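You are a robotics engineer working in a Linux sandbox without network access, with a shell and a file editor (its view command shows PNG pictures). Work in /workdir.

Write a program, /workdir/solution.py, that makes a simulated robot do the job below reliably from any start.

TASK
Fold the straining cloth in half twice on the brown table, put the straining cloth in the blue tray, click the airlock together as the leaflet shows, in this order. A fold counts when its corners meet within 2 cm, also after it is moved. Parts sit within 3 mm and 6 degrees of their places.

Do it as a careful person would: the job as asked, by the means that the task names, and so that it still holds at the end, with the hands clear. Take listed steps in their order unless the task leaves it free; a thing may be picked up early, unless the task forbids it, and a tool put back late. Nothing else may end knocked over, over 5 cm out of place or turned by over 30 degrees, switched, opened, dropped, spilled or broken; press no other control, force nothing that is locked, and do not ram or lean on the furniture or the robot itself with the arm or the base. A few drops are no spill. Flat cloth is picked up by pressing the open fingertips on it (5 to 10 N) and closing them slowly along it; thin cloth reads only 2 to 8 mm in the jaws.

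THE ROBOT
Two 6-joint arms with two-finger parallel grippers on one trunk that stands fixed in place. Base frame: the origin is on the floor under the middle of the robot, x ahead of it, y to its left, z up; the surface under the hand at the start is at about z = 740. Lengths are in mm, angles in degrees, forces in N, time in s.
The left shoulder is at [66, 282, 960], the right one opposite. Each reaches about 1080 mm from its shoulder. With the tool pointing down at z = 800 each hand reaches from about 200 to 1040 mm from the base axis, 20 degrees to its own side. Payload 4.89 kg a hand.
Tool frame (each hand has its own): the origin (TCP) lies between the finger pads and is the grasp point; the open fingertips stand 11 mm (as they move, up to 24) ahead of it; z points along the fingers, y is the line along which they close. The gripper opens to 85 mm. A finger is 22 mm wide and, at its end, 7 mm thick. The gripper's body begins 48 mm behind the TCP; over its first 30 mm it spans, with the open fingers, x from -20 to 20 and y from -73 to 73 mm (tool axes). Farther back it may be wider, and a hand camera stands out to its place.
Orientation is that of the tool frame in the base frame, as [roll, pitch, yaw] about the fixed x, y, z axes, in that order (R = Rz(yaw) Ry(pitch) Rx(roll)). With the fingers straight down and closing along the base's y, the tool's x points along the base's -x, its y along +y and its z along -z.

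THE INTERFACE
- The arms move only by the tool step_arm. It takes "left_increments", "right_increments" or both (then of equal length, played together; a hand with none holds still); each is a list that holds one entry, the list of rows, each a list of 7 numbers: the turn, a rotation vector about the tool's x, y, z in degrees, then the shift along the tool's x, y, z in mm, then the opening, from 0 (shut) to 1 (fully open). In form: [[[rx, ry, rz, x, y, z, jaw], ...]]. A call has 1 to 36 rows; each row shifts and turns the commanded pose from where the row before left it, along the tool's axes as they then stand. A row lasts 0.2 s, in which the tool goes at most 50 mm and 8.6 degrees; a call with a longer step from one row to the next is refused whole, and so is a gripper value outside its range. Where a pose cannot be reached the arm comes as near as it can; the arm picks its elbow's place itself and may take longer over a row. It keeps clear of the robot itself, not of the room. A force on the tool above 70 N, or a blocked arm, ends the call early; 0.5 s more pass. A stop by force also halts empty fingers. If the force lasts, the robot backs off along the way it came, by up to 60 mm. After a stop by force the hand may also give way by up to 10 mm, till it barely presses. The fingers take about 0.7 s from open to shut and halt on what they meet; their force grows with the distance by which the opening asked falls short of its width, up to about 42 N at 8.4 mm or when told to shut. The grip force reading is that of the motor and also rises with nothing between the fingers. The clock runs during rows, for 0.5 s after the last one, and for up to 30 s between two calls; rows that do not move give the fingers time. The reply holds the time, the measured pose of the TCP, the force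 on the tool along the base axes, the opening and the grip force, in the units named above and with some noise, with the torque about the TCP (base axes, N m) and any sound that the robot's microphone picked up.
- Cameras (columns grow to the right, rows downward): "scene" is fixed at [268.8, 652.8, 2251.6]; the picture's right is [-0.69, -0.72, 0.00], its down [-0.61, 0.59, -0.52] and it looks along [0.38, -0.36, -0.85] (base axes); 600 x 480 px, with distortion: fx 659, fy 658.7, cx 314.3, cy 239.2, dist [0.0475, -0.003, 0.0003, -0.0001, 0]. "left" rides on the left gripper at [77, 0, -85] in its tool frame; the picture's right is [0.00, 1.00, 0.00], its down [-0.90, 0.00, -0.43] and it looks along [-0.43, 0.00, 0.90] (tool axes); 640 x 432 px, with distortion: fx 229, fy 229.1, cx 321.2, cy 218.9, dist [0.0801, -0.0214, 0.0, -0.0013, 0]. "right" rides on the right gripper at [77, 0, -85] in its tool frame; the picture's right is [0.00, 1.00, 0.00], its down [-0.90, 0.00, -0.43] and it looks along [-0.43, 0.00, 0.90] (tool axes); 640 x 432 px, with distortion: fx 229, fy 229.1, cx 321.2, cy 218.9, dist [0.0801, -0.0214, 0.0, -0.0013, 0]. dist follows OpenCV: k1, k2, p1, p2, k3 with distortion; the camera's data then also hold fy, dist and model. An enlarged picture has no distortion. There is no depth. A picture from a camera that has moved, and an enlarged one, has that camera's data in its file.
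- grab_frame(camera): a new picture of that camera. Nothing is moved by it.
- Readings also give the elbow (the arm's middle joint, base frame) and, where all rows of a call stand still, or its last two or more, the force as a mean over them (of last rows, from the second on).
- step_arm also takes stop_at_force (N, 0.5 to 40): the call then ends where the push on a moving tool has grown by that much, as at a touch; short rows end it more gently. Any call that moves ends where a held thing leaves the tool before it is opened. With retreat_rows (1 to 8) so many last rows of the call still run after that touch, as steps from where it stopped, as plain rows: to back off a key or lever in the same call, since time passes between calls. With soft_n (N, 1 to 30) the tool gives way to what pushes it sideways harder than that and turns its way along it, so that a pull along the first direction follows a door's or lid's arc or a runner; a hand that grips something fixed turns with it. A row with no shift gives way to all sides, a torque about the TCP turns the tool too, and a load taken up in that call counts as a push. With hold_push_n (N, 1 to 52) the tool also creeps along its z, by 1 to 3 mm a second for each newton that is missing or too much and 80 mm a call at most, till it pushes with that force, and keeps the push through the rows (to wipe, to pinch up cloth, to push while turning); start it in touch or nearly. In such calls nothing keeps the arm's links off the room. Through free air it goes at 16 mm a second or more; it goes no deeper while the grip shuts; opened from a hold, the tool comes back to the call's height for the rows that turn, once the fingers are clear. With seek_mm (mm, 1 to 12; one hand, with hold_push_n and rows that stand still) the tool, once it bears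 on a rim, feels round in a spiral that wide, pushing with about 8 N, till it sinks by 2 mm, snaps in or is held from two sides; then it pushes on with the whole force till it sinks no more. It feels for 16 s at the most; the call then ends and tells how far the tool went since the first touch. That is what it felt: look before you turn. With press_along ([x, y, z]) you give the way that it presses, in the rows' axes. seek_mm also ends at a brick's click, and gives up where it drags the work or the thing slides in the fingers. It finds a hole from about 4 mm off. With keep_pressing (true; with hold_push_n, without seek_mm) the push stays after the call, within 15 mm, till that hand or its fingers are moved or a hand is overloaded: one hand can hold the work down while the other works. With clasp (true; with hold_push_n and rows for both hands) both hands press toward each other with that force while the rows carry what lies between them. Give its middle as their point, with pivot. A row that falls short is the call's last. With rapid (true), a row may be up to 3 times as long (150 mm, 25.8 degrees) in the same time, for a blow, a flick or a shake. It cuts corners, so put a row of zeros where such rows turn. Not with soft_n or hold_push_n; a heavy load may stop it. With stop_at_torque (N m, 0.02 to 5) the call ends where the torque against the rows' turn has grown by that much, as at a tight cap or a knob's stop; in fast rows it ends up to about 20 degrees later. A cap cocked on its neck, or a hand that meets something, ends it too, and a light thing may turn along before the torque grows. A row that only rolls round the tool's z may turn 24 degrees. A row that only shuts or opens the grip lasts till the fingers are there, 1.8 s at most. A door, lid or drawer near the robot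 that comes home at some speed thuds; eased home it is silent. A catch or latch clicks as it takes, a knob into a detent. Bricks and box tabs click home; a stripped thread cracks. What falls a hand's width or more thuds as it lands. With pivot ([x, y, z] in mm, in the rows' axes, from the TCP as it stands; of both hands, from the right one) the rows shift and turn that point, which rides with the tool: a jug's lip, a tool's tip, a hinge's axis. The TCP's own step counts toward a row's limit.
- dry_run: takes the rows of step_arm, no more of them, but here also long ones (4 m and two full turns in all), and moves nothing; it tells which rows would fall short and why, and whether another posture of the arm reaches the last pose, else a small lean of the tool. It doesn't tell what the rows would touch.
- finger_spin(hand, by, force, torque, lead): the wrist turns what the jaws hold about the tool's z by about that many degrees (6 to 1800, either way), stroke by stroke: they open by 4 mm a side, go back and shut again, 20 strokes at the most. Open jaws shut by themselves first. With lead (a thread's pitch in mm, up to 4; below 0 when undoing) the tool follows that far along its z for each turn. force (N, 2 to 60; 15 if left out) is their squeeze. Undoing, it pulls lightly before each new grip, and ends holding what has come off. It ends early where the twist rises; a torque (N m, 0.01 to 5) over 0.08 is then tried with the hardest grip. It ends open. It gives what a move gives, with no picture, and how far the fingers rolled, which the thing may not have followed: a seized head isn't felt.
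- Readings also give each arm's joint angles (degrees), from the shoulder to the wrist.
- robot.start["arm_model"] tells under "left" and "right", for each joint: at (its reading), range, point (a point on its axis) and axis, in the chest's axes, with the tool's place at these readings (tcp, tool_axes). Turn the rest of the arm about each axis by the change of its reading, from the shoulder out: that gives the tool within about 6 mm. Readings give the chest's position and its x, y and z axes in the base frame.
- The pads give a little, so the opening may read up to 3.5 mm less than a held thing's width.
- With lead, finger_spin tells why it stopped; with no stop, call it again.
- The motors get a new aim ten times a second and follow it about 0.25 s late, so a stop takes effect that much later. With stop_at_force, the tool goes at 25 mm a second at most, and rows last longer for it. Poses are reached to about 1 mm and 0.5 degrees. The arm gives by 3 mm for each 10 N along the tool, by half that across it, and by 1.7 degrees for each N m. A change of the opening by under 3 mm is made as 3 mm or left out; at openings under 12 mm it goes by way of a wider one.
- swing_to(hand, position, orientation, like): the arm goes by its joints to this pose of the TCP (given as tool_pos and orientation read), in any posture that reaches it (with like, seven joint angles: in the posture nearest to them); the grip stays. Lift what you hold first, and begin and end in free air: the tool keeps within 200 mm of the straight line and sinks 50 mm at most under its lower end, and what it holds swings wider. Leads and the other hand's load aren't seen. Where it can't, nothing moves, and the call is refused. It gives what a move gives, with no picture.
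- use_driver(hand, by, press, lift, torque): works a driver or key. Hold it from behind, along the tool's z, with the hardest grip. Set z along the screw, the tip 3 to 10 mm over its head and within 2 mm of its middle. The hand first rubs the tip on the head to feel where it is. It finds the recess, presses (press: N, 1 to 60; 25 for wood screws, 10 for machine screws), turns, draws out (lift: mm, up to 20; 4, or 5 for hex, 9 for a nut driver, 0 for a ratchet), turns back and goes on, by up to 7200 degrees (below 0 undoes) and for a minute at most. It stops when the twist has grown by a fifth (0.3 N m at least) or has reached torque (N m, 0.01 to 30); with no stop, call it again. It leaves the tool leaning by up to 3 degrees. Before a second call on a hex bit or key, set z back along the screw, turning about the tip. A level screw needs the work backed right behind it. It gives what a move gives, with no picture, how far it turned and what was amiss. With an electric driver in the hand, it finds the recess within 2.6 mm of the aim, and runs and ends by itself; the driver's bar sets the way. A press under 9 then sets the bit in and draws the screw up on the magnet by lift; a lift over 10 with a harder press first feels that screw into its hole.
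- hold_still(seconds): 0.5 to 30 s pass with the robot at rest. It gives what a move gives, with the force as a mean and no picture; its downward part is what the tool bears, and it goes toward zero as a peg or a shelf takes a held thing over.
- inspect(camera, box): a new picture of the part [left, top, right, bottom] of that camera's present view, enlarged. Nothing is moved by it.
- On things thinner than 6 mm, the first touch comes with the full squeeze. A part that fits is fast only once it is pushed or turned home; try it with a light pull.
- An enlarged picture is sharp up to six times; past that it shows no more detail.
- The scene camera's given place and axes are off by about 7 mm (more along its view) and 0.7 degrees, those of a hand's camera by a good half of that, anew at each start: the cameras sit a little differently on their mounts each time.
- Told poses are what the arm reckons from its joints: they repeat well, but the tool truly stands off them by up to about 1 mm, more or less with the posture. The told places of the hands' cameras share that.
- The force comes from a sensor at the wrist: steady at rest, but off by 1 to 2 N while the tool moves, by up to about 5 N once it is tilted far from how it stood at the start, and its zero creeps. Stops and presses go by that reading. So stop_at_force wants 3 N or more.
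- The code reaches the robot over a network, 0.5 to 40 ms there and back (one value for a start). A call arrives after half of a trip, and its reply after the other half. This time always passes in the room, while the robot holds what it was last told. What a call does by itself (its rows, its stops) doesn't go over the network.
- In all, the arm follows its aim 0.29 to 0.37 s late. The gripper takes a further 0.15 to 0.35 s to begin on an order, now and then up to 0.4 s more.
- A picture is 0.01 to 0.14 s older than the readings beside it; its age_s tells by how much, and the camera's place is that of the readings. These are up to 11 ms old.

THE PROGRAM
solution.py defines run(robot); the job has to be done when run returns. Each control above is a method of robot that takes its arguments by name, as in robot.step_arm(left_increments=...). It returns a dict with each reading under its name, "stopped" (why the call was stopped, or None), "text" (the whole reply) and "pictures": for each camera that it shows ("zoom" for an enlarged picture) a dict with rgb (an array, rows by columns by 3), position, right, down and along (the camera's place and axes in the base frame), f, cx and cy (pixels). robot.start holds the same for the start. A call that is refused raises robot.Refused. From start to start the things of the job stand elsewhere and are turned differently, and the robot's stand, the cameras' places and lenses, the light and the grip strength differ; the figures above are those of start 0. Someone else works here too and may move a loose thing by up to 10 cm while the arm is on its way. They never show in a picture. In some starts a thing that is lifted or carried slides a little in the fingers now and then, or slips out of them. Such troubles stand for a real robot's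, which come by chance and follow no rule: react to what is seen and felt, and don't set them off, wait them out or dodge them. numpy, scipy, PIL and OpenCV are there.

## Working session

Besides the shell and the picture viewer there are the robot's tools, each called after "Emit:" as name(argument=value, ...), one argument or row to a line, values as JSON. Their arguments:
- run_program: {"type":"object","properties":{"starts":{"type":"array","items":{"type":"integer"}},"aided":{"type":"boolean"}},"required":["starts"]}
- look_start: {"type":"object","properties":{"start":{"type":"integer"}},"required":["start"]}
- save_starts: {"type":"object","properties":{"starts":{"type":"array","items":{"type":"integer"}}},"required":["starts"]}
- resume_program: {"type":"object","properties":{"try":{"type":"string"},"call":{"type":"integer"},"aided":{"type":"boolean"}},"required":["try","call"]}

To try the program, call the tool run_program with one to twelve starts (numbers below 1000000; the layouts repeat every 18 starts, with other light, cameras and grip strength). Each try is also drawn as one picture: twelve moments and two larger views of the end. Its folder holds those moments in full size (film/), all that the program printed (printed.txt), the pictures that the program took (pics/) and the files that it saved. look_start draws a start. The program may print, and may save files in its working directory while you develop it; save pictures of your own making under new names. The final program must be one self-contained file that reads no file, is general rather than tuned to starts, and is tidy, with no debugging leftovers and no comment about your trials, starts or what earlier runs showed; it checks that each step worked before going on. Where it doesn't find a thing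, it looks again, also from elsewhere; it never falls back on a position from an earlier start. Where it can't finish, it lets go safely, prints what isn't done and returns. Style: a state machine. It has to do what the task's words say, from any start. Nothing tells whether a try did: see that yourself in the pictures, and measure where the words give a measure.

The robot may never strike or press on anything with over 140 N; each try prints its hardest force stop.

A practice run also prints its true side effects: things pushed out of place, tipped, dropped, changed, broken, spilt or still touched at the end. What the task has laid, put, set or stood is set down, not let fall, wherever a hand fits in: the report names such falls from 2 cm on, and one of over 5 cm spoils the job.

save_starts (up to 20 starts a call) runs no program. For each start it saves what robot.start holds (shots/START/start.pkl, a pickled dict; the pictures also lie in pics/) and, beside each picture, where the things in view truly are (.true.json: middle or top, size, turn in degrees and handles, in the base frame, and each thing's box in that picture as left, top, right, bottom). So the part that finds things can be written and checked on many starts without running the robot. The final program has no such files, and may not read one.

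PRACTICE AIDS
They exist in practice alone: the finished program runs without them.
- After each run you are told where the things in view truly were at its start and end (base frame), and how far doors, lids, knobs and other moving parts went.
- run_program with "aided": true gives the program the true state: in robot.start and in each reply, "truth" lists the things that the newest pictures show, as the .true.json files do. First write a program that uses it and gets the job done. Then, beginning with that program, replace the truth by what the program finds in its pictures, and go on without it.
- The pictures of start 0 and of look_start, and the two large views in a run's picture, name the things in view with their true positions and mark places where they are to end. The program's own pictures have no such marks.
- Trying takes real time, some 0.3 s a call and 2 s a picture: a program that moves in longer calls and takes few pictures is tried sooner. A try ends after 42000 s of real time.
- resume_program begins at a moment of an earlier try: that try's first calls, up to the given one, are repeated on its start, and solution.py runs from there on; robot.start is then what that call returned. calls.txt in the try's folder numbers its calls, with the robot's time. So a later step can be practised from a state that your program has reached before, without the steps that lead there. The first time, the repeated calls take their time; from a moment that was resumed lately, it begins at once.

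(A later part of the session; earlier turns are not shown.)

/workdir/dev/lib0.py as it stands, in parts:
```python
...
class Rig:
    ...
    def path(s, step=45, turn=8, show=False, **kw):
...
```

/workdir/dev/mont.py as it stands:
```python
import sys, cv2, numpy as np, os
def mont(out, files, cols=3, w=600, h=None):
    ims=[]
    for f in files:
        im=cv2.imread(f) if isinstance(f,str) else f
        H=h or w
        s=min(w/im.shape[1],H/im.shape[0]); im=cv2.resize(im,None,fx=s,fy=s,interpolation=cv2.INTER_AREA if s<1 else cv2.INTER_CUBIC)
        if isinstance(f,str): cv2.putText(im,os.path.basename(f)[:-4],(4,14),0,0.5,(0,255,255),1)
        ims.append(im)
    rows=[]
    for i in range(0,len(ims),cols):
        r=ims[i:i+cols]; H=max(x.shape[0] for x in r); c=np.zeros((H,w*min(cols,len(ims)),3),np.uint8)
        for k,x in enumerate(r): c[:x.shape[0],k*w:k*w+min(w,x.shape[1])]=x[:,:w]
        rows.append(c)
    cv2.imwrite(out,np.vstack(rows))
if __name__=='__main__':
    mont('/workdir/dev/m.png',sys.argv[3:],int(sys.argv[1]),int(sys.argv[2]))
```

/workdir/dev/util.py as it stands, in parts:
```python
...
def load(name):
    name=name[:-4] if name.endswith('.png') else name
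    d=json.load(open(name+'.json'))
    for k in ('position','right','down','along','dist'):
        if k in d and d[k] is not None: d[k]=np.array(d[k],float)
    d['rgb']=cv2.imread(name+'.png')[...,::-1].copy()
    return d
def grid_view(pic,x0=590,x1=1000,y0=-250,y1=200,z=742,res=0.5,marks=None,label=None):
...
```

View /workdir/dev/m.png

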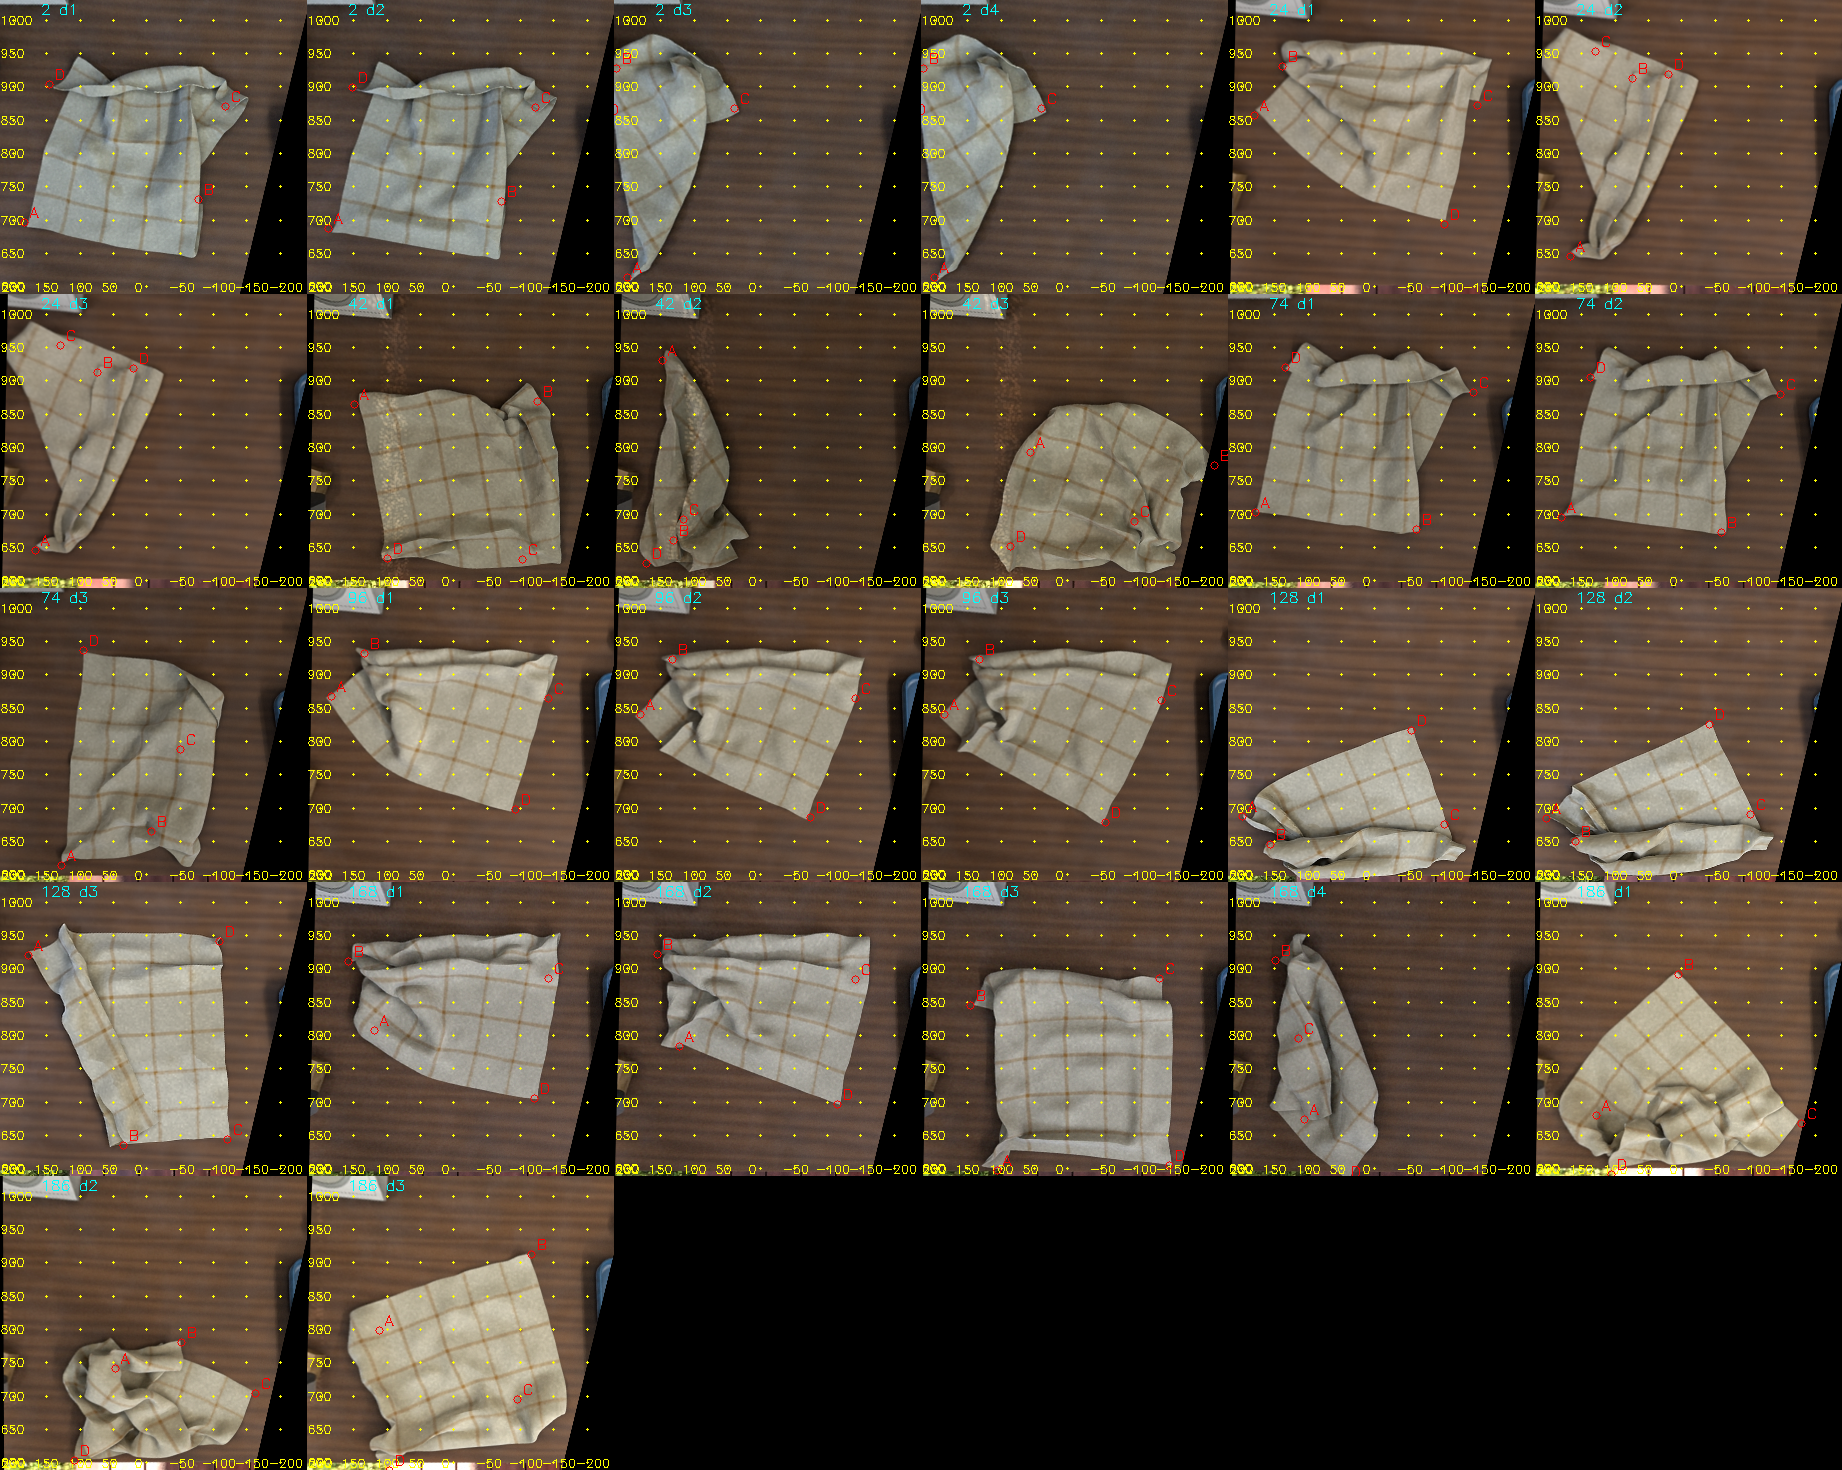

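```bash
cd /workdir; for s in 56 146; do echo == $s; cut -c1-230 runs/005_start$s/printed.txt; done
```

```text
== 56
d0top [[813.0, 72.0, 741.0], [895.0, 36.0, 754.0], [722.0, -89.0, 741.0], [772.0, 51.0, 749.0]] 0.26 806.0
variant 3 22 32 -1
d1 pinched t=15.1 rt=221 l: [879.0, 38.7, 742.0] F=[0.5, -0.9, 6.4] w=3.8 g=37.1 r: [747.0, -127.3, 742.6] F=[0.3, 0.9, 5.6] w=2.4 g=4.1 
d1 raised t=16.4 rt=256 l: [878.4, 38.6, 767.0] F=[-0.6, 0.1, -1.0] w=3.8 g=36.5 r: [746.6, -127.7, 769.3] F=[0.3, 0.3, -0.2] w=2.4 g=4.0 
d1 taut t=22.4 rt=392 l: [899.0, 160.5, 1125.7] F=[0.3, -1.7, -0.2] w=3.8 g=37.2 r: [899.7, -131.1, 1125.0] F=[-1.4, 1.8, -0.2] w=2.4 g=4.3 stopped in row 13 (left hand): the force on the tool changed by as muc
span 292
d1 laid t=27.4 rt=503 l: [634.6, 156.3, 746.7] F=[1.0, -0.5, 3.2] w=3.8 g=37.1 r: [634.8, -124.5, 746.2] F=[-0.1, 0.6, 0.7] w=1.8 g=36.8 
d1top [[682.0, 204.0, 741.0], [618.0, 158.0, 769.0], [615.0, -123.0, 743.0], [807.0, -97.0, 741.0]] 0.46 785.0
sides [ 84. 282. 194. 326.]
grips {'left': (array([695., 190.]), -114.14263823736923), 'right': (array([ 807., -100.]), 136.90703741714518)}
d2 pinched t=46.5 rt=721 l: [685.8, 170.7, 741.4] F=[-0.2, -2.1, 5.5] w=2.8 g=8.6 r: [791.5, -85.8, 742.0] F=[0.2, 0.7, 6.7] w=0.0 g=29.9 
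d2 raised t=47.8 rt=744 l: [685.4, 171.1, 768.3] F=[-0.9, -0.7, -0.9] w=2.4 g=6.3 r: [790.9, -86.1, 767.5] F=[0.1, 0.4, -0.9] w=0.0 g=30.4 
d2top [[687.0, 197.0, 751.0], [614.0, 158.0, 768.0], [628.0, -128.0, 744.0], [814.0, -93.0, 741.0]] 0.42 784.0
sides [ 84. 287. 189. 317.]
grips {'left': (array([685., 204.]), -102.44224176338216), 'right': (array([812., -97.]), 144.45228792130584)}
d3 pinched t=65.5 rt=918 l: [681.2, 181.6, 741.3] F=[1.9, -3.5, 7.0] w=2.1 g=37.5 r: [794.5, -83.0, 742.3] F=[-0.8, 2.9, 6.7] w=2.1 g=5.7 
d3 raised t=66.8 rt=941 l: [679.7, 181.6, 767.9] F=[1.0, -2.6, -0.6] w=2.1 g=36.7 r: [793.5, -82.8, 767.4] F=[-0.7, 2.7, -0.3] w=2.1 g=5.7 
d3 taut t=70.6 rt=1006 l: [699.3, 158.6, 1089.7] F=[-0.2, -1.9, -0.2] w=2.1 g=36.4 r: [700.9, -126.9, 1090.8] F=[-0.3, 2.1, -0.2] w=2.1 g=5.6 stopped in row 3 (left hand): the force on the tool changed by as much
span 286
d3 laid t=74.9 rt=1063 l: [921.4, 152.0, 747.0] F=[-0.9, 0.2, -0.6] w=2.1 g=36.6 r: [920.2, -121.8, 746.1] F=[-0.9, 0.6, -0.2] w=2.1 g=5.9 
d3top [[944.0, 171.0, 743.0], [651.0, 169.0, 741.0], [622.0, -151.0, 741.0], [946.0, -147.0, 743.0]] 0.87 772.0
sides [293. 321. 324. 318.]
grips {'left': (array([644., 167.]), -66.16949630797798), 'right': (array([ 619., -149.]), 40.34002626394702)}
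d4 pinched t=92.7 rt=1227 l: [651.9, 146.5, 741.4] F=[-0.5, -1.3, 6.6] w=0.7 g=1.5 r: [636.2, -133.1, 742.0] F=[-0.7, 1.3, 8.4] w=1.8 g=36.9 
d4 raised t=94.0 rt=1243 l: [651.3, 147.0, 767.8] F=[-0.6, -0.1, -0.4] w=0.3 g=0.1 r: [635.2, -133.5, 768.3] F=[-0.4, 0.1, -1.2] w=1.8 g=36.7 
d4top [[941.0, 177.0, 744.0], [637.0, 166.0, 741.0], [620.0, -155.0, 751.0], [940.0, -153.0, 742.0]] 0.85 772.0
sides [304. 322. 320. 330.]
grips {'left': (array([634., 166.]), -61.330456360836905), 'right': (array([ 622., -147.]), 36.525951429656665)}
== 146
d0top [[813.0, 72.0, 741.0], [895.0, 36.0, 754.0], [722.0, -89.0, 741.0], [772.0, 51.0, 749.0]] 0.26 806.0
variant 8 34 48 1
d1 pinched t=16.1 rt=307 l: [767.0, 19.2, 742.7] F=[-1.0, -0.1, 7.6] w=4.3 g=8.2 r: [754.0, -117.2, 741.9] F=[-1.8, 0.5, 7.3] w=3.5 g=5.6 
d1 raised t=18.0 rt=363 l: [766.3, 19.8, 767.8] F=[-0.9, 0.2, -1.7] w=3.5 g=5.1 r: [753.2, -118.0, 768.3] F=[0.2, 0.2, -0.4] w=2.0 g=41.0 
d1 taut t=23.4 rt=489 l: [699.1, 109.8, 1125.0] F=[0.3, 0.3, -1.0] w=3.5 g=4.5 r: [700.7, -80.2, 1124.8] F=[-0.2, 0.0, -0.3] w=2.0 g=40.9 stopped in row 10 (right hand): the force on the tool changed by as mu
span 190
d1 laid t=28.4 rt=605 l: [919.9, 105.1, 746.0] F=[-1.1, 0.5, 3.1] w=3.5 g=4.9 r: [920.8, -72.5, 746.2] F=[-0.8, -0.4, 0.6] w=2.0 g=41.0 
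d1top [[909.0, 227.0, 766.0], [769.0, 8.0, 741.0], [853.0, -81.0, 751.0], [919.0, 118.0, 743.0]] 0.48 799.0
sides [261. 123. 210. 112.]
grips {'left': (array([915., 236.]), -58.282525588538995), 'right': (array([747., -37.]), 34.85121511388565)}
d2 pinched t=47.9 rt=865 l: [931.4, 207.9, 755.3] F=[1.1, -2.9, 6.9] w=1.7 g=40.7 r: [775.9, -18.5, 741.6] F=[-0.4, 0.8, 6.8] w=2.3 g=3.9 
d2 raised t=50.8 rt=918 l: [932.5, 208.8, 781.5] F=[-0.1, -1.9, -1.7] w=1.7 g=40.6 r: [775.6, -19.0, 767.3] F=[0.4, 0.3, -1.0] w=1.7 g=40.4 
d2 taut t=56.0 rt=1004 l: [898.7, 161.7, 1090.0] F=[-1.2, -1.6, -1.9] w=1.7 g=41.1 r: [900.1, -129.4, 1091.1] F=[-0.2, 2.0, -2.4] w=1.7 g=41.2 stopped in row 5 (right hand): the force on the tool changed by as muc
span 291
d2 laid t=60.1 rt=1057 l: [634.6, 155.0, 746.9] F=[-0.2, -1.2, 0.3] w=1.7 g=40.9 r: [634.4, -126.6, 745.1] F=[0.2, -0.1, 0.9] w=1.7 g=41.1 
d2top [[610.0, 172.0, 749.0], [637.0, -137.0, 741.0], [875.0, -192.0, 741.0], [915.0, 134.0, 741.0]] 0.89 762.0
sides [310. 244. 328. 307.]
grips {'left': (array([917., 132.]), -144.422307721948), 'right': (array([ 876., -192.]), 133.1423554472856)}
d3 pinched t=81.4 rt=1231 l: [891.8, 111.4, 741.8] F=[-2.2, 0.9, 7.6] w=1.7 g=1.0 r: [853.8, -164.9, 741.6] F=[0.1, 1.1, 6.0] w=2.3 g=4.4 
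d3 raised t=84.3 rt=1262 l: [891.3, 111.7, 767.1] F=[-0.8, -0.3, -0.8] w=0.0 g=33.6 r: [853.6, -163.9, 766.5] F=[-0.3, 0.3, 0.0] w=2.3 g=4.6 
d3top [[605.0, 177.0, 749.0], [635.0, -138.0, 747.0], [876.0, -190.0, 761.0], [929.0, 125.0, 741.0]] 0.9 761.0
sides [316. 247. 320. 328.]
```

```bash
cd /workdir; python3 - <<'E'
import sys; sys.path.insert(0,'/workdir/dev')
from util import *
import glob,os
ims=[]
for st in [56,146,74,96,114,200]:
    for k in range(2,5):
      for h in 'lr':
        f=f'/workdir/runs/005_start{st}/d{k}{h}.png'
        if os.path.exists(f):
            d=load(f); im=d['rgb'][...,::-1].copy(); H={'l':'left','r':'right'}[h]
            im=cv2.resize(im,None,fx=0.5,fy=0.5,interpolation=cv2.INTER_AREA)
            cv2.putText(im,f"{st} d{k}{h} w={d['state'][H+'_width']} g={d['state'][H+'_gripper_force']}",(4,14),0,0.5,(0,255,255),1)
            ims.append(im)
mont('/workdir/dev/m.png',ims,6,320)
E
```

```text
(no output)
```

View /workdir/dev/m.png

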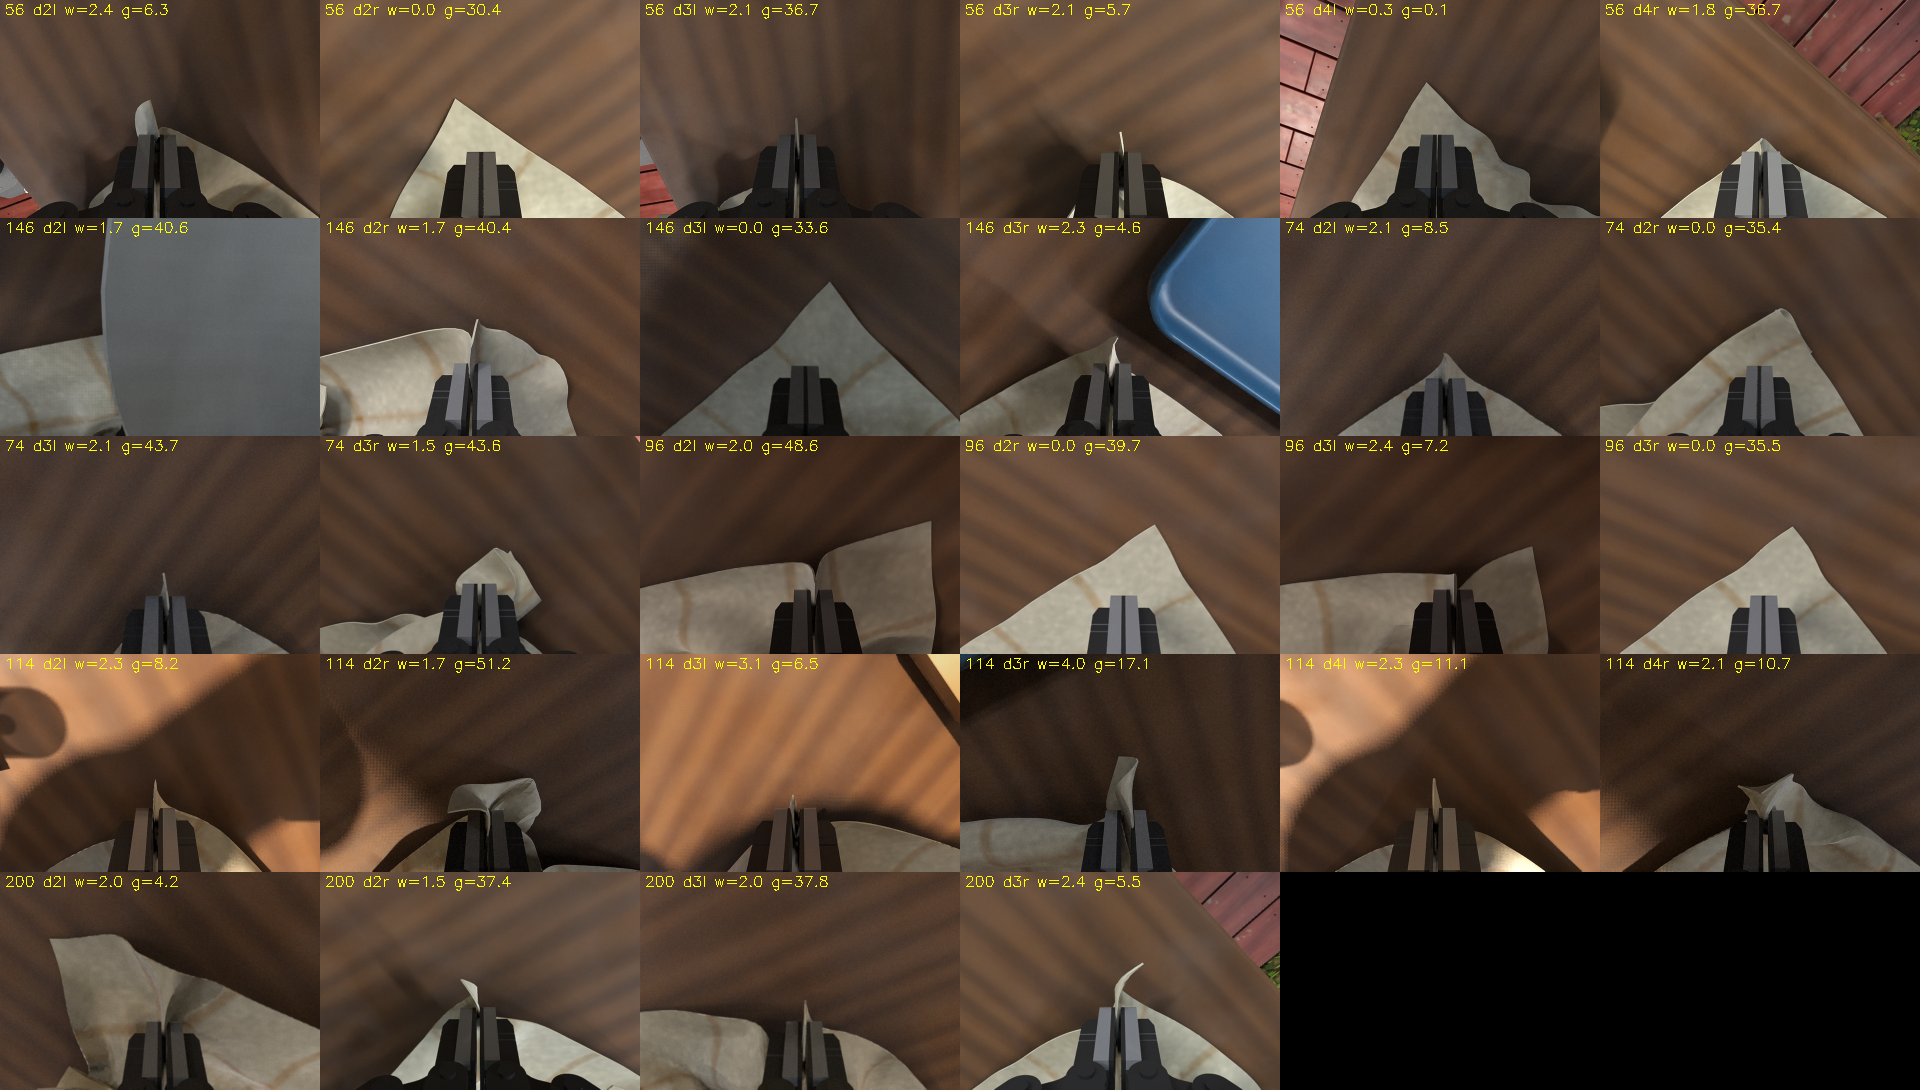

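```bash
cd /workdir; python3 - <<'E'
import sys; sys.path.insert(0,'/workdir/dev')
from util import *
ims=[]
for f in ['005_start56/d4top','005_start146/d3top','005_start200/d3top','005_start74/d3top']:
    p=load('runs/'+f)
    im=grid_view(p,590,980,-210,200,742,0.45,label=f)
    g=cv2.cvtColor(im,cv2.COLOR_BGR2GRAY)
    g=cv2.createCLAHE(6.0,(6,6)).apply(cv2.GaussianBlur(g,(0,0),1.5))
    ims.append(cv2.cvtColor(g,cv2.COLOR_GRAY2BGR))
mont('/workdir/dev/m.png',ims,2,900)
E
```

```text
(no output)
```

View /workdir/dev/m.png

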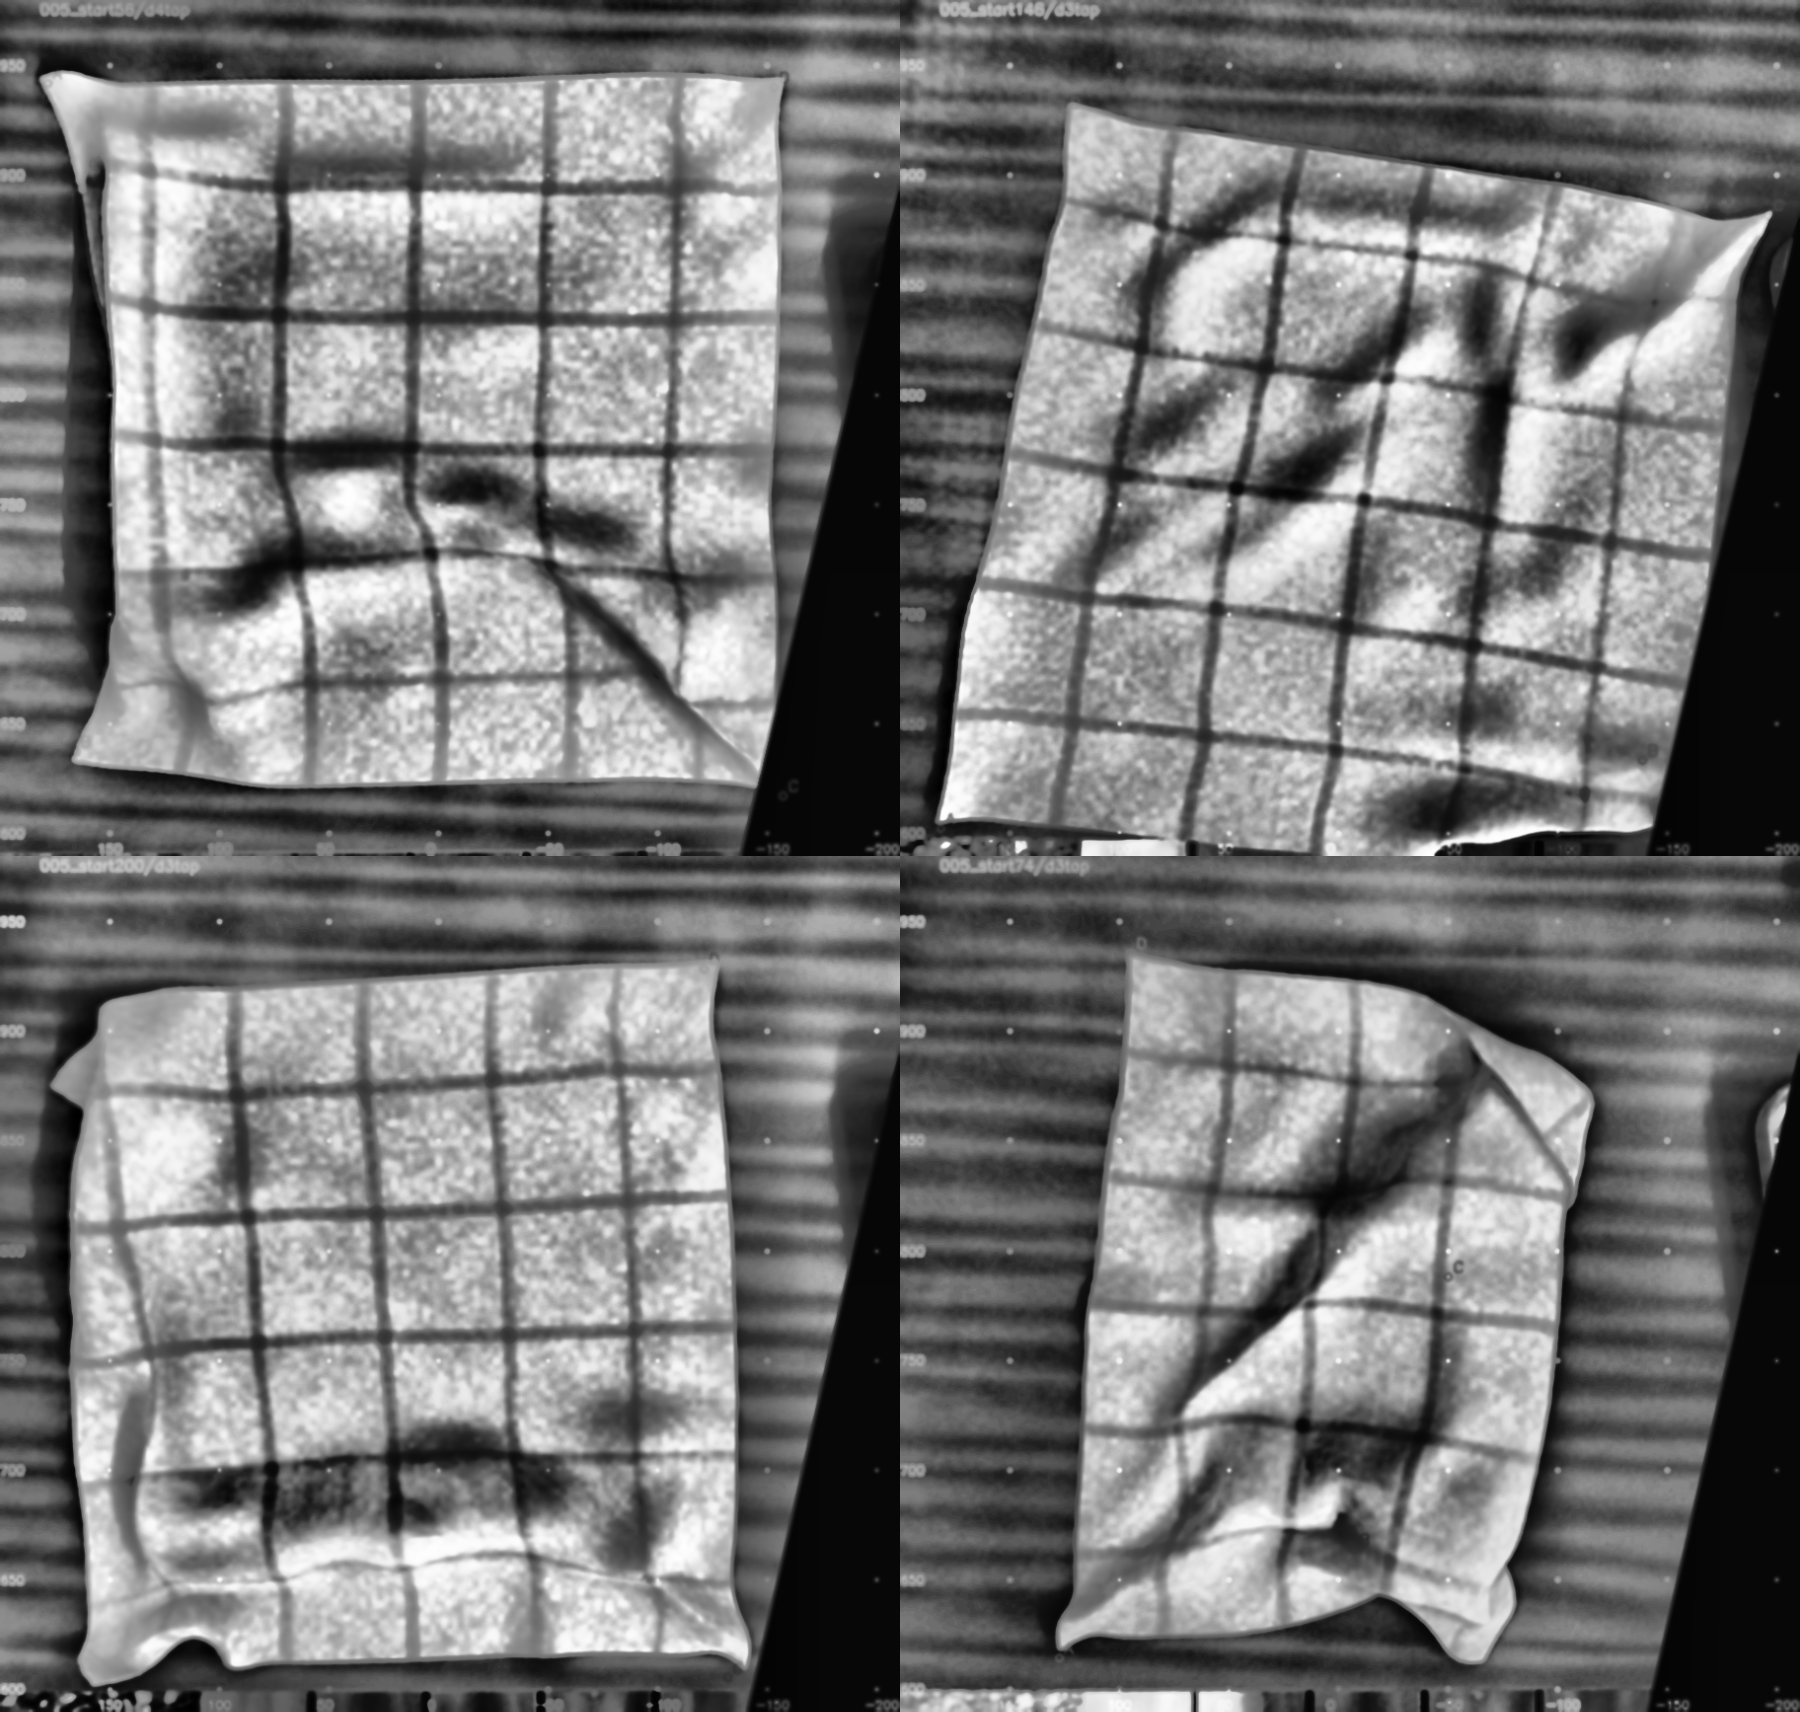

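```bash
cd /workdir; python3 - <<'E'
import sys; sys.path.insert(0,'/workdir/dev')
from util import *
a=cv2.imread('shots/2/pics/000_right.png')
for v in range(0,432,50): cv2.putText(a,str(v),(0,v+4),0,0.4,(0,255,255),1)
for v in range(0,640,50): cv2.putText(a,str(v),(v-8,425),0,0.4,(0,255,255),1)
b=grid_view(load('runs/005_start56/d0top'),670,950,-190,150,745,0.5)
mont('/workdir/dev/m.png',[a,b],2,700)
E
```

```text
(no output)
```

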